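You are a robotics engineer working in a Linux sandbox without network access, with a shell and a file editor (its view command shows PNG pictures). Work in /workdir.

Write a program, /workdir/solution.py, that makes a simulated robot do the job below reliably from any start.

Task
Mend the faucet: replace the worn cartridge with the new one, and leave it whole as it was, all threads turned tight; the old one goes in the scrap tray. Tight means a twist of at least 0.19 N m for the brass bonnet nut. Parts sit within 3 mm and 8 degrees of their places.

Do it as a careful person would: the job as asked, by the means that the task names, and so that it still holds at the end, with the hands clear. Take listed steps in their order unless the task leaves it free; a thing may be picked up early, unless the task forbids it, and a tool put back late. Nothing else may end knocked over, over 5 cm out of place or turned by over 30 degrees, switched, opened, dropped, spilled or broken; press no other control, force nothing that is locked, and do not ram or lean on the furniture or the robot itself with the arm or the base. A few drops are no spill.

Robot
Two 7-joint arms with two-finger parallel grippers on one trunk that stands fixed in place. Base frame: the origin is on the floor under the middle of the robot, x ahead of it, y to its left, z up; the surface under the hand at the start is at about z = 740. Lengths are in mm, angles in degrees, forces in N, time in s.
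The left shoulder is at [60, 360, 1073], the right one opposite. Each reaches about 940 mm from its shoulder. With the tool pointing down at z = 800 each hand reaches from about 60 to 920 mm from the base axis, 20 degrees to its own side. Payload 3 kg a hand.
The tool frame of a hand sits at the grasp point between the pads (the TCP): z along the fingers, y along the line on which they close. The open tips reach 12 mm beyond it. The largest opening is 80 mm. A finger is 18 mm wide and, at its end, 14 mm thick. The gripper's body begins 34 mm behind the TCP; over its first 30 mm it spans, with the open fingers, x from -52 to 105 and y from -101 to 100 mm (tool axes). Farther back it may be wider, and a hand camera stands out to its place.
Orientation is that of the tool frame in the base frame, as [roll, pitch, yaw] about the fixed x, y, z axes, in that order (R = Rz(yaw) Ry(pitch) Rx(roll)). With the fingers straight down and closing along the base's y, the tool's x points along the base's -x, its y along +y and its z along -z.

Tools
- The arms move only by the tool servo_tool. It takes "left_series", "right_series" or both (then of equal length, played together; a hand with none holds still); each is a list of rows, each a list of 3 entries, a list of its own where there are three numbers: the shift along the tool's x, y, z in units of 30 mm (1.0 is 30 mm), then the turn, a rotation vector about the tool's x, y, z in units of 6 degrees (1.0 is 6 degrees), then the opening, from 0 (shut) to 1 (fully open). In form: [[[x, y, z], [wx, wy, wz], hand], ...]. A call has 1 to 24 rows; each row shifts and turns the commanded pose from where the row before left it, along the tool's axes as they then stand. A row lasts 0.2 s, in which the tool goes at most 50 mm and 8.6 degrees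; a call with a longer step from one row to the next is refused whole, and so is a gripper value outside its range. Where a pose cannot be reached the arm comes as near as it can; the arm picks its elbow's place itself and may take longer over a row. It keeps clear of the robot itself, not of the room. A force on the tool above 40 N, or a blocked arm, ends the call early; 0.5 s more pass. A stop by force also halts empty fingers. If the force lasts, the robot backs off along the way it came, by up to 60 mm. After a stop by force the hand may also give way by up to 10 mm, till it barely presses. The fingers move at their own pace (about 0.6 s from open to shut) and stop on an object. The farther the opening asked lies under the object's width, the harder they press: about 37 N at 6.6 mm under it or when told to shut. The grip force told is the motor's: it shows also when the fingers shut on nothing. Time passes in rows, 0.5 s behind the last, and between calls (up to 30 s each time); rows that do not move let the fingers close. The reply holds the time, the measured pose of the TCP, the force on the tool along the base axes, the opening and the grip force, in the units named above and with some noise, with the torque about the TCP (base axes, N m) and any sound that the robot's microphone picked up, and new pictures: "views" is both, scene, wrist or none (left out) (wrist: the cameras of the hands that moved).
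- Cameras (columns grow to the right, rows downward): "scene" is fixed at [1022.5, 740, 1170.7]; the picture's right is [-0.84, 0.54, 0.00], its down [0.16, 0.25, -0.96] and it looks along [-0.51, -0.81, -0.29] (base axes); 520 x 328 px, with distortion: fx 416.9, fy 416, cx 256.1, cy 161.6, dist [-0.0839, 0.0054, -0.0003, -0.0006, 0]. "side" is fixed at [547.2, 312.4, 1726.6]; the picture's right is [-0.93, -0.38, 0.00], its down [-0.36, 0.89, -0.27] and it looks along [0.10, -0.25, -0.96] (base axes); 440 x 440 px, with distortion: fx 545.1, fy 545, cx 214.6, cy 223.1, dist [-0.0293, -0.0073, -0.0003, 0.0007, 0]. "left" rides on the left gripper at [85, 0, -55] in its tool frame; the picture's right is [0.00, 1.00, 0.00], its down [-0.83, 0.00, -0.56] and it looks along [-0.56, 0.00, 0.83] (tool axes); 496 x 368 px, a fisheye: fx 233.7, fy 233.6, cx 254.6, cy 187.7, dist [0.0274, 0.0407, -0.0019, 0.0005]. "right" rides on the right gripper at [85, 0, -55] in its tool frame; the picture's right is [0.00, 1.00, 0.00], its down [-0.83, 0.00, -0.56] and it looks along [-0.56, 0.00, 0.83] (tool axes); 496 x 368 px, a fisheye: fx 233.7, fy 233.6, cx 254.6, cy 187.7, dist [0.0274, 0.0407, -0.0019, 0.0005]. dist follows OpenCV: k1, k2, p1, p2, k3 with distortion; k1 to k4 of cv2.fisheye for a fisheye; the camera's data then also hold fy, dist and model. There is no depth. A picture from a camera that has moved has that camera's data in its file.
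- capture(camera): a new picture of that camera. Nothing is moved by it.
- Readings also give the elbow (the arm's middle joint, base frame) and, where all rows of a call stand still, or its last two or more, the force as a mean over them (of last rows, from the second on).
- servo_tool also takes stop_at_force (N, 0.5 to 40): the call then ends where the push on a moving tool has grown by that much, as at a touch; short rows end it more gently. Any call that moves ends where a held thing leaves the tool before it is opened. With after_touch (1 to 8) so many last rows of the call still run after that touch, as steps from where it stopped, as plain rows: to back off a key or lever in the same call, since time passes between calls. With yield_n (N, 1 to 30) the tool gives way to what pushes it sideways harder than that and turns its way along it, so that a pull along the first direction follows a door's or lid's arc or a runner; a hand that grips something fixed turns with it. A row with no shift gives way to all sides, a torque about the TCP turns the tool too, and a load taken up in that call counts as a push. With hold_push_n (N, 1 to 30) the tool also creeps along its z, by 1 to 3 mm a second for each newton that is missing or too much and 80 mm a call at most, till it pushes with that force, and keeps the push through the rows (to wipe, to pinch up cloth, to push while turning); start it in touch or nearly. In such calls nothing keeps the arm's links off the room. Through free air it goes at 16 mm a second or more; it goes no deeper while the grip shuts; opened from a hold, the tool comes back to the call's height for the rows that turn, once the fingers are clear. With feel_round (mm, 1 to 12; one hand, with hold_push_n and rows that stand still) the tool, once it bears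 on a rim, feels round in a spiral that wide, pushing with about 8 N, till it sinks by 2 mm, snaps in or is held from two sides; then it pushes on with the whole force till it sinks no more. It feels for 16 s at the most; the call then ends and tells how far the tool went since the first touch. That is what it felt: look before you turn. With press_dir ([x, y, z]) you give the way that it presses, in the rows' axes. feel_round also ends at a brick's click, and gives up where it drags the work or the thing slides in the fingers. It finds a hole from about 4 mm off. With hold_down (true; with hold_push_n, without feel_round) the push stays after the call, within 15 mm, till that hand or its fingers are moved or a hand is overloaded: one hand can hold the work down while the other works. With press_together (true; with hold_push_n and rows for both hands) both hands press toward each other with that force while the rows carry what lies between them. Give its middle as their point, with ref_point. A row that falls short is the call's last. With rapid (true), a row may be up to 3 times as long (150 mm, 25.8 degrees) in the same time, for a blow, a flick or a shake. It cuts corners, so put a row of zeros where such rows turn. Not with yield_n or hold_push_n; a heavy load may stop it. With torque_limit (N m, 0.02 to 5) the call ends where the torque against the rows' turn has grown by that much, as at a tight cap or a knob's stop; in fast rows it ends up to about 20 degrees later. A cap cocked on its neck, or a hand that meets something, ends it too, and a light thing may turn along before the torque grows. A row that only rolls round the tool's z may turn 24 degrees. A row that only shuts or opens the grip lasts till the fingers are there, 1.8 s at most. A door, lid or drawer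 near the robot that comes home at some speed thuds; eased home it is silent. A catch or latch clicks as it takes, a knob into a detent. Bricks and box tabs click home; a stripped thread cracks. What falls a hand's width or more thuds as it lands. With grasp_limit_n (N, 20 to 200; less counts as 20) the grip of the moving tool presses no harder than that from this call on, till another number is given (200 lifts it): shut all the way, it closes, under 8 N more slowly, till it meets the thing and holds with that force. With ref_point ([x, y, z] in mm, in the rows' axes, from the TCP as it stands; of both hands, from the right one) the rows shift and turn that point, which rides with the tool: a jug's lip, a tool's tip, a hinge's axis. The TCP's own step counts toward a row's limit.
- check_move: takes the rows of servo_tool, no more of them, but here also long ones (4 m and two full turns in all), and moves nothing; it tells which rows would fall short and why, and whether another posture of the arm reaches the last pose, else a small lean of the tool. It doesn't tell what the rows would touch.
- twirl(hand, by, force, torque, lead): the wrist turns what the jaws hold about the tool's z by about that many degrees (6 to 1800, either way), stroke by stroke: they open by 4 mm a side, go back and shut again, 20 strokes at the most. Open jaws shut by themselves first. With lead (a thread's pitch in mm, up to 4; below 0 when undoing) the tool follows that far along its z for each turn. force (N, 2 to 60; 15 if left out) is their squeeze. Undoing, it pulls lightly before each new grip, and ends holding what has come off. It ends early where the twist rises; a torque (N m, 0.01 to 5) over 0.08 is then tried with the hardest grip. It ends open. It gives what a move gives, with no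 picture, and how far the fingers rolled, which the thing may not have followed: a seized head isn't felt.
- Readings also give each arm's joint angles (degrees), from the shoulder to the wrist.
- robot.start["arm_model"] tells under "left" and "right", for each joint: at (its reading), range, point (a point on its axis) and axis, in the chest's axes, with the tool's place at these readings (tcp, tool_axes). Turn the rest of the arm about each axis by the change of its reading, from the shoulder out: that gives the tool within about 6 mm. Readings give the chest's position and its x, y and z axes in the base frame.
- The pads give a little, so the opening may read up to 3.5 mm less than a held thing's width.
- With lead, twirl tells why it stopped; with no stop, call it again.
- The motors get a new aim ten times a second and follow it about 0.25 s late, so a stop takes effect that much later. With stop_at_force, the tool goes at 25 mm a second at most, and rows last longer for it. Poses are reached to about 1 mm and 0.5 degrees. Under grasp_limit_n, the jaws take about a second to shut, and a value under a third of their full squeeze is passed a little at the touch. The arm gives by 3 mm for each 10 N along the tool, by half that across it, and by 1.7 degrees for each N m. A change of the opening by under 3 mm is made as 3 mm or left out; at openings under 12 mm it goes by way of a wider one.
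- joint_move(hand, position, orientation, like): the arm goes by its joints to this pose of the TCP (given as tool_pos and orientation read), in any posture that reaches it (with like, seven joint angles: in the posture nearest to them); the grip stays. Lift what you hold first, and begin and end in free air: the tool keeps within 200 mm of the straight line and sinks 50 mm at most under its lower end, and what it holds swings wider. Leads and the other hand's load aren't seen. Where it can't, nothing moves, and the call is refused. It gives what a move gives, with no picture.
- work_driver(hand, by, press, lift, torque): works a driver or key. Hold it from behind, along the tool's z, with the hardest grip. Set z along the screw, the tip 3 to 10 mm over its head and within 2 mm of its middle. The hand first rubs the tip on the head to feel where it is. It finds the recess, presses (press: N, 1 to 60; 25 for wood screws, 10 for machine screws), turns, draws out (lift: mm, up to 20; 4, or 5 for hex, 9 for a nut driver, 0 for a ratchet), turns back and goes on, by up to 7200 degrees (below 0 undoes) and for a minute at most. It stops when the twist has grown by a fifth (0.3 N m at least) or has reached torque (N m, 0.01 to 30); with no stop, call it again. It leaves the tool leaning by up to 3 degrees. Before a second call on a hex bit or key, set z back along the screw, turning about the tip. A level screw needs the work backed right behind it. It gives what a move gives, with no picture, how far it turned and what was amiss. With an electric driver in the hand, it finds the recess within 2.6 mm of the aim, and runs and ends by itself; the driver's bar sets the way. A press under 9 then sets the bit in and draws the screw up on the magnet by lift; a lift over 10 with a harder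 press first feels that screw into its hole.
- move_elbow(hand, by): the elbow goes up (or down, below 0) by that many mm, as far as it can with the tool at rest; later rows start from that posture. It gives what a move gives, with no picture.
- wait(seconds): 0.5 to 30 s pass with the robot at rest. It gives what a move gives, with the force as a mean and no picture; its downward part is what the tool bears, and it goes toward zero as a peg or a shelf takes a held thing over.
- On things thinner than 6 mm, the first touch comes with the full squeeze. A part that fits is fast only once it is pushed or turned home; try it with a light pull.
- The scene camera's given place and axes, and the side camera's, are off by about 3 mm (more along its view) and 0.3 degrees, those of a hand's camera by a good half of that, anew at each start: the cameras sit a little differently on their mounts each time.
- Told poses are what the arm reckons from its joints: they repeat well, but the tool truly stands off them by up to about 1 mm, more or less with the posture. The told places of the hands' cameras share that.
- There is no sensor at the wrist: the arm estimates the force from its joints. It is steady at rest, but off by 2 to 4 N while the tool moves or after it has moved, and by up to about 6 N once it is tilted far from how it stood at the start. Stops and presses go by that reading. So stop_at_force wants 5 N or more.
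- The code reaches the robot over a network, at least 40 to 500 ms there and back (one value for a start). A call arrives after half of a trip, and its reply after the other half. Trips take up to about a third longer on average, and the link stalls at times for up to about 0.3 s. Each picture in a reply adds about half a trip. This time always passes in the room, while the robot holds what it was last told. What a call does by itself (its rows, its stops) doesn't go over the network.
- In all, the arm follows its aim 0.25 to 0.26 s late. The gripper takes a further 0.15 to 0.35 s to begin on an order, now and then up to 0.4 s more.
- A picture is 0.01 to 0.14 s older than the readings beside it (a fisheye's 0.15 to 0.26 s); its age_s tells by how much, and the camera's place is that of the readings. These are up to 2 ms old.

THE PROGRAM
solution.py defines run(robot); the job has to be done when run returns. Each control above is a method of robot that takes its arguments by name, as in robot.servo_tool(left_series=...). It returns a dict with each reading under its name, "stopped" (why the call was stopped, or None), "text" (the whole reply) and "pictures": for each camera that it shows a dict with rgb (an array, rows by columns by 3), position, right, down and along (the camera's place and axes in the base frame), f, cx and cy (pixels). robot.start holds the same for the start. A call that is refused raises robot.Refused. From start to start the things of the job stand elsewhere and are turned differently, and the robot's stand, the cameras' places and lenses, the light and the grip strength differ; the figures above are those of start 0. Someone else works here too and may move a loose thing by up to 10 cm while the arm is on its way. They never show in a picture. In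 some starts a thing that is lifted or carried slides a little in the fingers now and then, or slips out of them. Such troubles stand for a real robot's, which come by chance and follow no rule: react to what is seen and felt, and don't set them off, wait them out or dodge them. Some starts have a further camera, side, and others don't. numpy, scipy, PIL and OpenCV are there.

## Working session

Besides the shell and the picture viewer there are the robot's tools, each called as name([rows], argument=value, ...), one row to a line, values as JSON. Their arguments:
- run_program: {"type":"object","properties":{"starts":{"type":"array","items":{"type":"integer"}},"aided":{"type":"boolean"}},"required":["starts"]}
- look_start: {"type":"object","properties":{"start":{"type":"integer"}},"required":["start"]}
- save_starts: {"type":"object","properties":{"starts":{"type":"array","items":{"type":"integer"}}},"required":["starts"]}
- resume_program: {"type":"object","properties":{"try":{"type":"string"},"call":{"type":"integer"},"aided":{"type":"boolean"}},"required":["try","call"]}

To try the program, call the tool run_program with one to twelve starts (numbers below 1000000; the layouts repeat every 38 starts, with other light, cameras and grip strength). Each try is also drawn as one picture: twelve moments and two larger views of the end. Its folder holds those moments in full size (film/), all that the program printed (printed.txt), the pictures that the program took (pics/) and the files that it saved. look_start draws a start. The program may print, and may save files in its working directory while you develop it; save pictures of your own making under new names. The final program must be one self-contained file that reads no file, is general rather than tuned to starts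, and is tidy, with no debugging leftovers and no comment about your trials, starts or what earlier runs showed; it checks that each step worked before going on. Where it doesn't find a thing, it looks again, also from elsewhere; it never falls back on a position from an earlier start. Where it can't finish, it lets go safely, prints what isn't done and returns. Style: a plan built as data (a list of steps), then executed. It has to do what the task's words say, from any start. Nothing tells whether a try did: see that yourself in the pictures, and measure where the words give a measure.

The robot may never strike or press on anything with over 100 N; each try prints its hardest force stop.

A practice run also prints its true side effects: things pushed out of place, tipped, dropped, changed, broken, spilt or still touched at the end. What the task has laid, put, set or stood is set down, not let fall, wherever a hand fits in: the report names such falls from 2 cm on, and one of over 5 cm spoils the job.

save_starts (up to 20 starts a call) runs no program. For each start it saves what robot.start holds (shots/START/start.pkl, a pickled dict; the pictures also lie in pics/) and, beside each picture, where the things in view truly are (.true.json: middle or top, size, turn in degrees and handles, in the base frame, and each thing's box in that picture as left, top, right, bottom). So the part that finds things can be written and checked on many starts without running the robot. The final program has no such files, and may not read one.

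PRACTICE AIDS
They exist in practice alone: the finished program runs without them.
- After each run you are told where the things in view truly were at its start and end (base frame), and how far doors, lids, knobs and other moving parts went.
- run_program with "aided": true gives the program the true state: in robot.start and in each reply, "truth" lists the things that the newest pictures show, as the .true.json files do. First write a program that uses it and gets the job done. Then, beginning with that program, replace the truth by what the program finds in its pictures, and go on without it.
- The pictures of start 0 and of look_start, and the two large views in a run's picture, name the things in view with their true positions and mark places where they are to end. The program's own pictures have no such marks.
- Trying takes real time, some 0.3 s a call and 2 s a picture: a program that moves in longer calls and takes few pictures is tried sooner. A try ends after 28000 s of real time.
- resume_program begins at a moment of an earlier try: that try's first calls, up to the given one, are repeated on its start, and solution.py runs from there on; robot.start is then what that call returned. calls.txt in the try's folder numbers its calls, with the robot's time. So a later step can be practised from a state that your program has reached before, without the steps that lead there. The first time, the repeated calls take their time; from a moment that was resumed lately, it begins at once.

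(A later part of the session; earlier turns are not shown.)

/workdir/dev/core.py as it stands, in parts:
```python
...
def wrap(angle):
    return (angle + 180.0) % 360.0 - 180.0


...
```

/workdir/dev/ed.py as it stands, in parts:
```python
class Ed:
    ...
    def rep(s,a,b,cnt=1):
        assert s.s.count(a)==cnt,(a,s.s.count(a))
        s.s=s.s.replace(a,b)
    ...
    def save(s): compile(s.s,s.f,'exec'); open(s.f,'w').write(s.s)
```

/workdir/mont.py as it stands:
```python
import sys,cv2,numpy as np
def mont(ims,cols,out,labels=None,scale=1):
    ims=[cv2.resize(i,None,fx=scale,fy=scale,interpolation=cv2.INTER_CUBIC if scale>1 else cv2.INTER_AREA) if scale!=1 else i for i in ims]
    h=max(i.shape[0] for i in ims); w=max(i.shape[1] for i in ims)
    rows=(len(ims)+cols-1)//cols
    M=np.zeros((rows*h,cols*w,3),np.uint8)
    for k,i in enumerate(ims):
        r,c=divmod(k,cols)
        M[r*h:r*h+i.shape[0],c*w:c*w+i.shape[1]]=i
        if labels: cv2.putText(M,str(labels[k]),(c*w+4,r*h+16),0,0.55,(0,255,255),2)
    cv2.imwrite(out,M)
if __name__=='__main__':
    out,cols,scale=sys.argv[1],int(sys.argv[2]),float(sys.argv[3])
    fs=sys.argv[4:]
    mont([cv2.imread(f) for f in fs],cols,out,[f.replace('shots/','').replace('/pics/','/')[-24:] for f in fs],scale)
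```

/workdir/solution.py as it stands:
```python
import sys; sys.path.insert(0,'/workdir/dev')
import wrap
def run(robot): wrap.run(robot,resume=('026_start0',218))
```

```bash
cd /workdir; sed -n 480,1100p dev/core.py | tail -c +29001; cat tr.sh; cat dev/an.py; cat dev/plan.py; cat dev/ed.py; ls runs
```

```text
    def let_go_safely(self):
        if self.hold and self.jaws_hold(self.hold.part):
            self.set_down(self.bench.parking_pose)
        self.hold = None
        if self.bench:
            self.withdraw()


PLAN = [
    ("find the faucet, the tray and the new cartridge", Job.survey),
    ("take off the lever", Job.lay_aside, LEVER),
    ("take off the dome", Job.lay_aside, DOME),
    ("unscrew the nut", Job.unscrew, NUT),
    ("take off the nut", Job.lay_aside, NUT),
    ("take off the ring", Job.lay_aside, RING),
    ("put the worn cartridge in the tray", Job.scrap, WORN),
    ("push in the new cartridge", Job.fit, NEW),
    ("put the ring back", Job.fit, RING),
    ("put the nut back", Job.put_on, NUT),
    ("tighten the nut", Job.tighten, NUT),
    ("push the dome back on", Job.fit, DOME),
    ("push the lever back on", Job.fit, LEVER),
    ("take the hand away", Job.withdraw),
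]


def run(robot):
    job = Job(robot)
    for index, (words, step, *parts) in enumerate(PLAN):
        for _ in range(4):
            try:
                job.recover()
                step(job, *parts)
                break
            except (Mishap, robot.Refused) as mishap:
                print(f"While trying to {words}: {mishap}.")
        else:
            try:
                job.let_go_safely()
            except (Mishap, robot.Refused) as mishap:
                print(f"While letting go: {mishap}.")
            print("Not done:", "; ".join(words for words, *_ in PLAN[index:]) + ".")
            return
    print("The faucet is mended.")
#!/bin/bash
# tr.sh run from to
awk -v a=$2 -v b=$3 '{n=substr($1,2)+0} n>=a && n<=b' /workdir/runs/$1/trace.txt | grep -v "find_tray\|follow (, pic[0-9]*) -> False" | grep -v "${4:-find_standing (pic[0-9]*, [a-z ]*, arr(13, 13, 3)) -> (0\.[4-9]}" | sed 's/, arr([0-9, ]*)//g; s/stop_at_force/saf/; s/stopped in row/row/; s/(right hand)//; s/(left hand)//; s/torque_limit/tl/' | cut -c1-200
import sys,pickle,glob,os,cv2,numpy as np
sys.path.insert(0,'/workdir'); sys.path.insert(0,'/workdir/dev')
import core
from core import *
from mont import mont
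np.set_printoptions(precision=2,suppress=True,linewidth=200)
NAMES={'lever':'faucet lever','dome':'chrome dome','nut':'brass bonnet nut','ring':'limit ring','new cartridge':'new cartridge','worn cartridge':'worn cartridge'}
PARTS={p.name:p for p in (LEVER,DOME,NUT,RING,NEW,WORN)}
class Run:
    def __init__(s,d):
        s.d=d if os.path.isdir(d) else glob.glob(f'/workdir/runs/{d}')[0]; s.L=pickle.load(open(s.d+'/log.pkl','rb')); s.name=os.path.basename(s.d); s.start=int(s.name.split('start')[1])
    def pic(s,n,final=True):
        side,mount,tool=s.L['mount'][n]; data=dict(s.L['calls'][n-1][2]['pictures'][side]); data['rgb']=cv2.imread(s.file(n))[:,:,::-1].copy()
        if final and side==s.L.get('side'): mount=s.L['mount'][max(s.L['mount'])][1]
        p=Picture(data,mount); p.tool=tool; p.n=n; return p
    def file(s,n):
        fs=sorted((f for f in glob.glob(s.d+'/pics/*.png') if int(os.path.basename(f).split('_')[0])>0),key=lambda f:int(os.path.basename(f).split('_')[0])); ns=sorted(s.L['mount'])
        return fs[len(fs)-len(ns)+ns.index(n)]
    def truth(s,n,name):
        for t in s.L['calls'][n-1][2].get('truth') or []:
            if t['name']==NAMES.get(name,name) and 'centre' in t: return t
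    def trace(s,name): return [(n,a,r) for n,k,a,r in s.L['trace'] if k==name]
def runs(*pats): return [Run(d) for p in pats for d in sorted(glob.glob(f'/workdir/runs/{p}_start*'),key=lambda d:int(d.split('start')[-1])) if os.path.exists(d+'/log.pkl')]
def crop(p,pts,size=300,col=None,margin=1.3):
    uv=p.project(pts); lo=uv.min(0); hi=uv.max(0); cc=(lo+hi)/2; z=size/(hi-lo).max()/margin
    im=cv2.warpAffine(p.rgb[:,:,::-1],np.float32([[z,0,size/2-z*cc[0]],[0,z,size/2-z*cc[1]]]),(size,size),flags=cv2.INTER_CUBIC); im=np.clip(im*1.3,0,255).astype(np.uint8)
    for i,q in enumerate((uv-cc)*z+size/2): cv2.circle(im,tuple(np.round(q).astype(int)),1,(0,255,0) if col is None else col[i],-1)
    return im
def held_points(p,part,off,pitch):
    tcp,axes=p.tool; A=axes*[-1,1,-1]@upright_axes(0.,-pitch); foot=tcp+A@off
    return foot,A,foot+outline(part)[0]@(A*[-1,-1,1]).T
from dev.an import *
import copy
def state(r,words):
    n,w,S=[s for s in r.L['snaps'] if s[1].startswith(words)][0]; S=copy.deepcopy(S)
    arm=Arm.__new__(Arm); vars(arm).update(S['arm']); b=Bench.__new__(Bench); vars(b).update(S['bench'],arm=arm); b.places={PARTS[k]:v for k,v in b.places.items()}
    return b
def draw(b,poses=(),size=800,half=400):
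    im=np.zeros((size,size,3),np.uint8); c=b.faucet.foot; k=size/2/half
    px=lambda p:(int(size/2-(p[1]-c[1])*k),int(size/2-(p[0]-c[0])*k))
    for s,r in zip(b.spots,b.room): cv2.circle(im,px(s),int(6*k),(0,int(min(r*3,200)),0) if r>0 else (40,40,40),-1)
    for p in b.obstacles(None): cv2.circle(im,px(p),2,(255,255,255),-1)
    for tcp,h,l in poses:
        A=tool_axes(h,l); box=np.array([[-52,-101,-34],[105,-101,-34],[105,101,-34],[-52,101,-34]])@A.T+tcp
        cv2.polylines(im,[np.array([px(p) for p in box])],True,(0,255,255)); cv2.circle(im,px(tcp),5,(0,0,255),-1)
    if b.leaflet:
        p,n=b.leaflet; w=np.cross(n,UP); cv2.line(im,px(p-w*300),px(p+w*300),(255,100,0))
    return im
class Ed:
    def __init__(s,f='/workdir/dev/core.py'): s.f=f; s.s=open(f).read()
    def rep(s,a,b,cnt=1):
        assert s.s.count(a)==cnt,(a,s.s.count(a))
        s.s=s.s.replace(a,b)
    def between(s,a,b,new):
        assert s.s.count(a)==1,(a,s.s.count(a))
        i=s.s.index(a); j=s.s.index(b,i+1); s.s=s.s[:i]+new+s.s[j:]
    def save(s): compile(s.s,s.f,'exec'); open(s.f,'w').write(s.s)
003_start0
004_start0
005_start0
006_start0
007_start0
008_start0
009_start0
010_start0
011_start0
012_start0
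013_start0
014_start0
015_start0
016_start0
017_start0
018_start0
019_start0
020_start1
020_start10
020_start11
020_start15
020_start17
020_start19
020_start2
020_start20
020_start27
020_start28
020_start31
020_start7
021_start0
022_start0
023_start0
024_start0
025_start0
026_start0
027_start0
```

```bash
cd /workdir; python - <<'E'
import sys; sys.path.insert(0,'dev')
from ed import Ed
e=Ed()
e.rep('''if strength < (0.03 if colour == "grey" else 0.1):''','''if strength < (0.03 if colour == "grey" else 0.045):''')
e.save()
E
cp dev/core.py solution.py
```

```text
(no output)
```

run_program(starts=[1])

```text
start 1: the program ran to its end; ended at 754 s after 468 calls; force stops 0; side effects: none; picture: runs/028_start1/film.png
truly, at the start (base frame, mm): new cartridge middle [675.0, -82.0, 777.0], turned 163.0 degrees; faucet lever middle [780.0, -70.0, 879.0], turned -90.0 degrees; chrome dome middle [780.0, -105.0, 834.0], turned -90.0 degrees; scrap tray top [734.0, 60.0, 744.0], turned -58.0 degrees; blue liner tile middle [650.0, 204.0, 748.0], turned 0.0 degrees; green tile middle [614.0, 267.0, 745.0], turned -90.0 degrees; patterned tile middle [693.0, 267.0, 745.0], turned 90.0 degrees; scrap tray middle [734.0, 60.0, 752.0], turned -58.0 degrees; green tile middle [614.0, 346.0, 745.0], turned -90.0 degrees; blue liner tile middle [785.0, 204.0, 748.0], turned 0.0 degrees; patterned tile middle [693.0, 346.0, 745.0], turned -90.0 degrees; long white tile middle [798.0, 267.0, 745.0], turned 0.0 degrees; long white tile middle [798.0, 346.0, 745.0], turned 0.0 degrees
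truly, at the end (base frame, mm): new cartridge middle [782.0, -105.0, 839.0], turned -90.0 degrees; faucet lever middle [780.0, -70.0, 879.0], turned -90.0 degrees; chrome dome middle [780.0, -105.0, 834.0], turned -90.0 degrees; worn cartridge middle [727.0, 52.0, 781.0], turned -160.0 degrees; scrap tray top [734.0, 60.0, 744.0], turned -58.0 degrees; scrap tray middle [734.0, 60.0, 752.0], turned -58.0 degrees; faucet leaflet middle [1082.0, -47.0, 873.0], turned -104.0 degrees; green tile middle [614.0, 346.0, 745.0], turned -90.0 degrees; blue liner tile middle [785.0, 204.0, 748.0], turned 0.0 degrees; green tile middle [614.0, 267.0, 745.0], turned -90.0 degrees
The faucet is mended.
```

View /workdir/runs/028_start1/film.png

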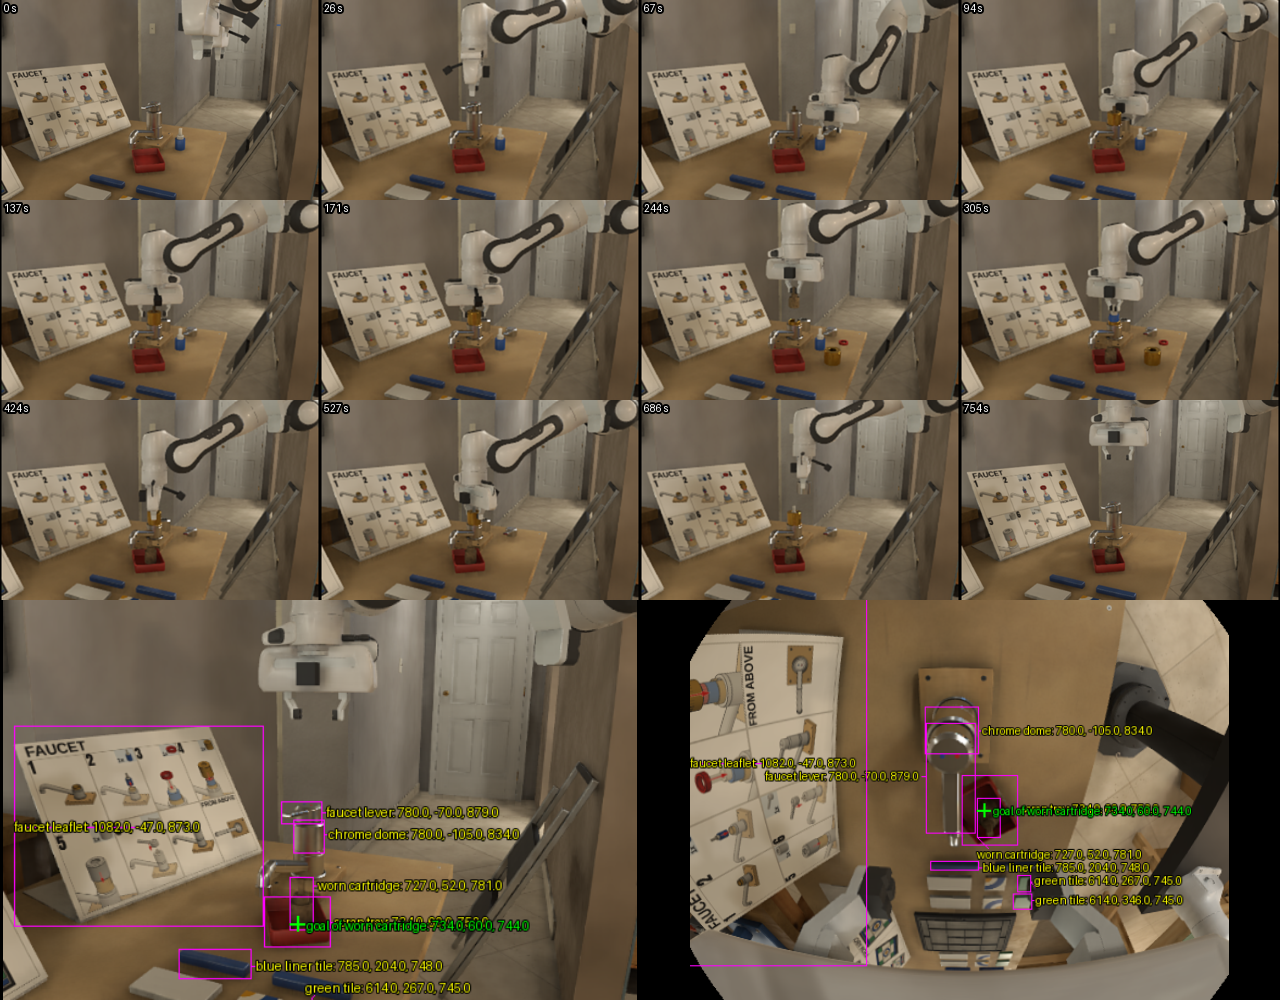

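```bash
cd /workdir; ls runs/028_start1; cat runs/028_start1/printed.txt; tail -5 runs/028_start1/calls.txt
```

```text
calls.txt
film
film.png
pics
printed.txt
solution.py
The faucet is mended.
464 749.9 s servo_tool
465 751.2 s servo_tool
466 751.4 s capture
467 752.6 s servo_tool
468 754.1 s servo_tool
```

```bash
cd /workdir; cp dev/core.py dev/core_v2.py; cat > solution.py <<'E'
import sys; sys.path.insert(0,'/workdir/dev')
import wrap
def run(robot): wrap.run(robot)
E
```

```text
(no output)
```

run_program(starts=[2,10,13,17,19,31], aided=true)

```text
start 2: the program ran to its end; ended at 619 s after 386 calls; force stops 0; side effects: none; picture: runs/029_start2/film.png
truly, at the start (base frame, mm): new cartridge middle [619.0, -100.0, 777.0], turned -120.0 degrees; faucet lever middle [679.0, 71.0, 879.0], turned -135.0 degrees; chrome dome middle [654.0, 46.0, 834.0], turned -135.0 degrees; scrap tray top [669.0, 176.0, 744.0], turned 16.0 degrees; scrap tray middle [669.0, 176.0, 752.0], turned 16.0 degrees; blue liner tile middle [781.0, 356.0, 748.0], turned -45.0 degrees; green tile middle [800.0, 426.0, 745.0], turned -135.0 degrees; blue liner tile middle [876.0, 261.0, 748.0], turned -45.0 degrees; patterned tile middle [856.0, 371.0, 745.0], turned 45.0 degrees; long white tile middle [930.0, 296.0, 745.0], turned -45.0 degrees; green tile middle [856.0, 482.0, 745.0], turned -135.0 degrees
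truly, at the end (base frame, mm): new cartridge middle [548.0, -61.0, 777.0], turned -45.0 degrees; limit ring middle [535.0, 190.0, 744.0], turned -135.0 degrees; faucet lever middle [459.0, -27.0, 751.0], turned 60.0 degrees; brass bonnet nut middle [689.0, 309.0, 761.0], turned 32.0 degrees; chrome dome middle [547.0, 93.0, 764.0], turned -105.0 degrees; worn cartridge middle [670.0, 173.0, 781.0], turned -150.0 degrees; scrap tray top [669.0, 176.0, 744.0], turned 16.0 degrees; faucet leaflet middle [839.0, -80.0, 873.0], turned -133.0 degrees; scrap tray middle [669.0, 176.0, 752.0], turned 16.0 degrees
[38] While trying to take off the lever: the lever slipped out of the jaws.
[216] While trying to push in the new cartridge: the new cartridge does not go onto the faucet.
[269] While trying to push in the new cartridge: the new cartridge does not go onto the faucet.
[322] While trying to push in the new cartridge: the new cartridge does not go onto the faucet.
[375] While trying to push in the new cartridge: the new cartridge does not go onto the faucet.
[386] Not done: push in the new cartridge; put the ring back; put the nut back; tighten the nut; push the dome back on; push the lever back on; take the hand away.

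start 10: the program ran to its end; ended at 615 s after 383 calls; force stops 0; side effects: none; picture: runs/029_start10/film.png
truly, at the start (base frame, mm): new cartridge middle [544.0, -137.0, 777.0], turned 86.0 degrees; faucet lever middle [679.0, -70.0, 879.0], turned -135.0 degrees; chrome dome middle [654.0, -95.0, 834.0], turned -135.0 degrees; scrap tray top [790.0, 29.0, 744.0], turned -103.0 degrees
truly, at the end (base frame, mm): new cartridge middle [656.0, -97.0, 839.0], turned -135.0 degrees; faucet lever middle [680.0, -71.0, 879.0], turned -135.0 degrees; chrome dome middle [654.0, -95.0, 834.0], turned -135.0 degrees; worn cartridge middle [784.0, 58.0, 781.0], turned -150.0 degrees; scrap tray top [790.0, 29.0, 744.0], turned -103.0 degrees; scrap tray middle [790.0, 29.0, 752.0], turned -103.0 degrees; faucet leaflet middle [977.0, -213.0, 873.0], turned -129.0 degrees; blue liner tile middle [876.0, 119.0, 748.0], turned -45.0 degrees
[229] While trying to put the ring back: the ring does not go onto the faucet.
[383] The faucet is mended.

start 13: the program ran to its end; ended at 665 s after 465 calls; force stops 0; side effects: none; picture: runs/029_start13/film.png
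truly, at the start (base frame, mm): new cartridge middle [767.0, -163.0, 777.0], turned 99.0 degrees; faucet lever middle [714.0, -106.0, 879.0], turned -135.0 degrees; chrome dome middle [689.0, -131.0, 834.0], turned -135.0 degrees; scrap tray top [776.0, 81.0, 744.0], turned -142.0 degrees; scrap tray middle [776.0, 81.0, 752.0], turned -142.0 degrees; blue liner tile middle [816.0, 180.0, 748.0], turned -45.0 degrees; green tile middle [835.0, 250.0, 745.0], turned -135.0 degrees
truly, at the end (base frame, mm): new cartridge middle [691.0, -132.0, 839.0], turned -135.0 degrees; faucet lever middle [715.0, -106.0, 879.0], turned -135.0 degrees; chrome dome middle [689.0, -131.0, 834.0], turned -135.0 degrees; worn cartridge middle [781.0, 78.0, 781.0], turned -153.0 degrees; scrap tray top [776.0, 81.0, 744.0], turned -142.0 degrees; scrap tray middle [776.0, 81.0, 752.0], turned -142.0 degrees; faucet leaflet middle [995.0, -289.0, 873.0], turned -130.0 degrees; blue liner tile middle [911.0, 84.0, 748.0], turned -45.0 degrees
[465] The faucet is mended.

start 17: the program ran to its end; ended at 619 s after 339 calls; force stops 0; side effects: none; picture: runs/029_start17/film.png
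truly, at the start (base frame, mm): new cartridge middle [690.0, -110.0, 777.0], turned -105.0 degrees; faucet lever middle [780.0, 30.0, 879.0], turned -90.0 degrees; chrome dome middle [780.0, -5.0, 834.0], turned -90.0 degrees; scrap tray top [664.0, 90.0, 744.0], turned -74.0 degrees; blue liner tile middle [650.0, 304.0, 748.0], turned 0.0 degrees; green tile middle [614.0, 367.0, 745.0], turned -90.0 degrees; patterned tile middle [693.0, 367.0, 745.0], turned 90.0 degrees; green tile middle [614.0, 446.0, 745.0], turned -90.0 degrees; scrap tray middle [664.0, 90.0, 752.0], turned -74.0 degrees; patterned tile middle [693.0, 446.0, 745.0], turned -90.0 degrees; blue liner tile middle [785.0, 304.0, 748.0], turned 0.0 degrees; long white tile middle [798.0, 367.0, 745.0], turned 0.0 degrees
truly, at the end (base frame, mm): new cartridge middle [782.0, -5.0, 839.0], turned -90.0 degrees; faucet lever middle [781.0, 31.0, 879.0], turned -90.0 degrees; chrome dome middle [780.0, -5.0, 834.0], turned -91.0 degrees; worn cartridge middle [665.0, 90.0, 781.0], turned -100.0 degrees; scrap tray top [664.0, 90.0, 744.0], turned -74.0 degrees; scrap tray middle [664.0, 90.0, 752.0], turned -74.0 degrees; faucet leaflet middle [985.0, 93.0, 873.0], turned -92.0 degrees; green tile middle [614.0, 367.0, 745.0], turned -90.0 degrees; green tile middle [614.0, 446.0, 745.0], turned -90.0 degrees
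[339] The faucet is mended.

start 19: the program ran to its end; ended at 683 s after 329 calls; force stops 0; side effects: none; picture: runs/029_start19/film.png
truly, at the start (base frame, mm): new cartridge middle [766.0, 123.0, 777.0], turned 154.0 degrees; faucet lever middle [644.0, 36.0, 879.0], turned -135.0 degrees; chrome dome middle [619.0, 11.0, 834.0], turned -135.0 degrees; scrap tray top [650.0, 183.0, 744.0], turned -142.0 degrees; scrap tray middle [650.0, 183.0, 752.0], turned -142.0 degrees; blue liner tile middle [745.0, 321.0, 748.0], turned -45.0 degrees; green tile middle [764.0, 391.0, 745.0], turned -135.0 degrees; blue liner tile middle [841.0, 226.0, 748.0], turned -45.0 degrees; patterned tile middle [820.0, 335.0, 745.0], turned 45.0 degrees; faucet leaflet middle [845.0, -126.0, 873.0], turned -129.0 degrees
truly, at the end (base frame, mm): new cartridge middle [620.0, 9.0, 839.0], turned -135.0 degrees; faucet lever middle [644.0, 35.0, 879.0], turned -135.0 degrees; chrome dome middle [619.0, 11.0, 834.0], turned -135.0 degrees; worn cartridge middle [653.0, 181.0, 781.0], turned -150.0 degrees; scrap tray top [650.0, 183.0, 744.0], turned -142.0 degrees; faucet leaflet middle [845.0, -126.0, 873.0], turned -129.0 degrees; scrap tray middle [650.0, 183.0, 752.0], turned -142.0 degrees; blue liner tile middle [841.0, 226.0, 748.0], turned -45.0 degrees
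[329] The faucet is mended.

start 31: the program ran to its end; ended at 375 s after 166 calls; force stops 0; side effects: none; picture: runs/029_start31/film.png
truly, at the start (base frame, mm): new cartridge middle [683.0, 71.0, 777.0], turned 124.0 degrees; faucet lever middle [679.0, -70.0, 879.0], turned -135.0 degrees; chrome dome middle [654.0, -95.0, 834.0], turned -135.0 degrees; scrap tray top [798.0, 58.0, 744.0], turned -146.0 degrees; blue liner tile middle [781.0, 215.0, 748.0], turned -45.0 degrees; scrap tray middle [798.0, 58.0, 752.0], turned -146.0 degrees; green tile middle [800.0, 285.0, 745.0], turned -135.0 degrees
truly, at the end (base frame, mm): new cartridge middle [683.0, 71.0, 777.0], turned 124.0 degrees; limit ring middle [654.0, -96.0, 845.0], turned -135.0 degrees; faucet lever middle [475.0, -156.0, 753.0], turned 74.0 degrees; brass bonnet nut middle [560.0, -182.0, 765.0], turned 36.0 degrees; chrome dome middle [570.0, -12.0, 764.0], turned -105.0 degrees; worn cartridge middle [655.0, -97.0, 839.0], turned -135.0 degrees; scrap tray top [798.0, 58.0, 744.0], turned -146.0 degrees; faucet leaflet middle [917.0, -196.0, 873.0], turned -127.0 degrees; scrap tray middle [798.0, 58.0, 752.0], turned -146.0 degrees; blue liner tile middle [876.0, 119.0, 748.0], turned -45.0 degrees
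[33] While trying to take off the lever: the lever slipped out of the jaws.
[93] While trying to take off the nut: the nut slipped out of the jaws.
[114] While trying to take off the nut: the nut did not come between the jaws.
[139] While trying to take off the nut: the nut did not come between the jaws.
[164] While trying to take off the nut: the nut did not come between the jaws.
[166] Not done: take off the nut; take off the ring; put the worn cartridge in the tray; push in the new cartridge; put the ring back; put the nut back; tighten the nut; push the dome back on; push the leve
```

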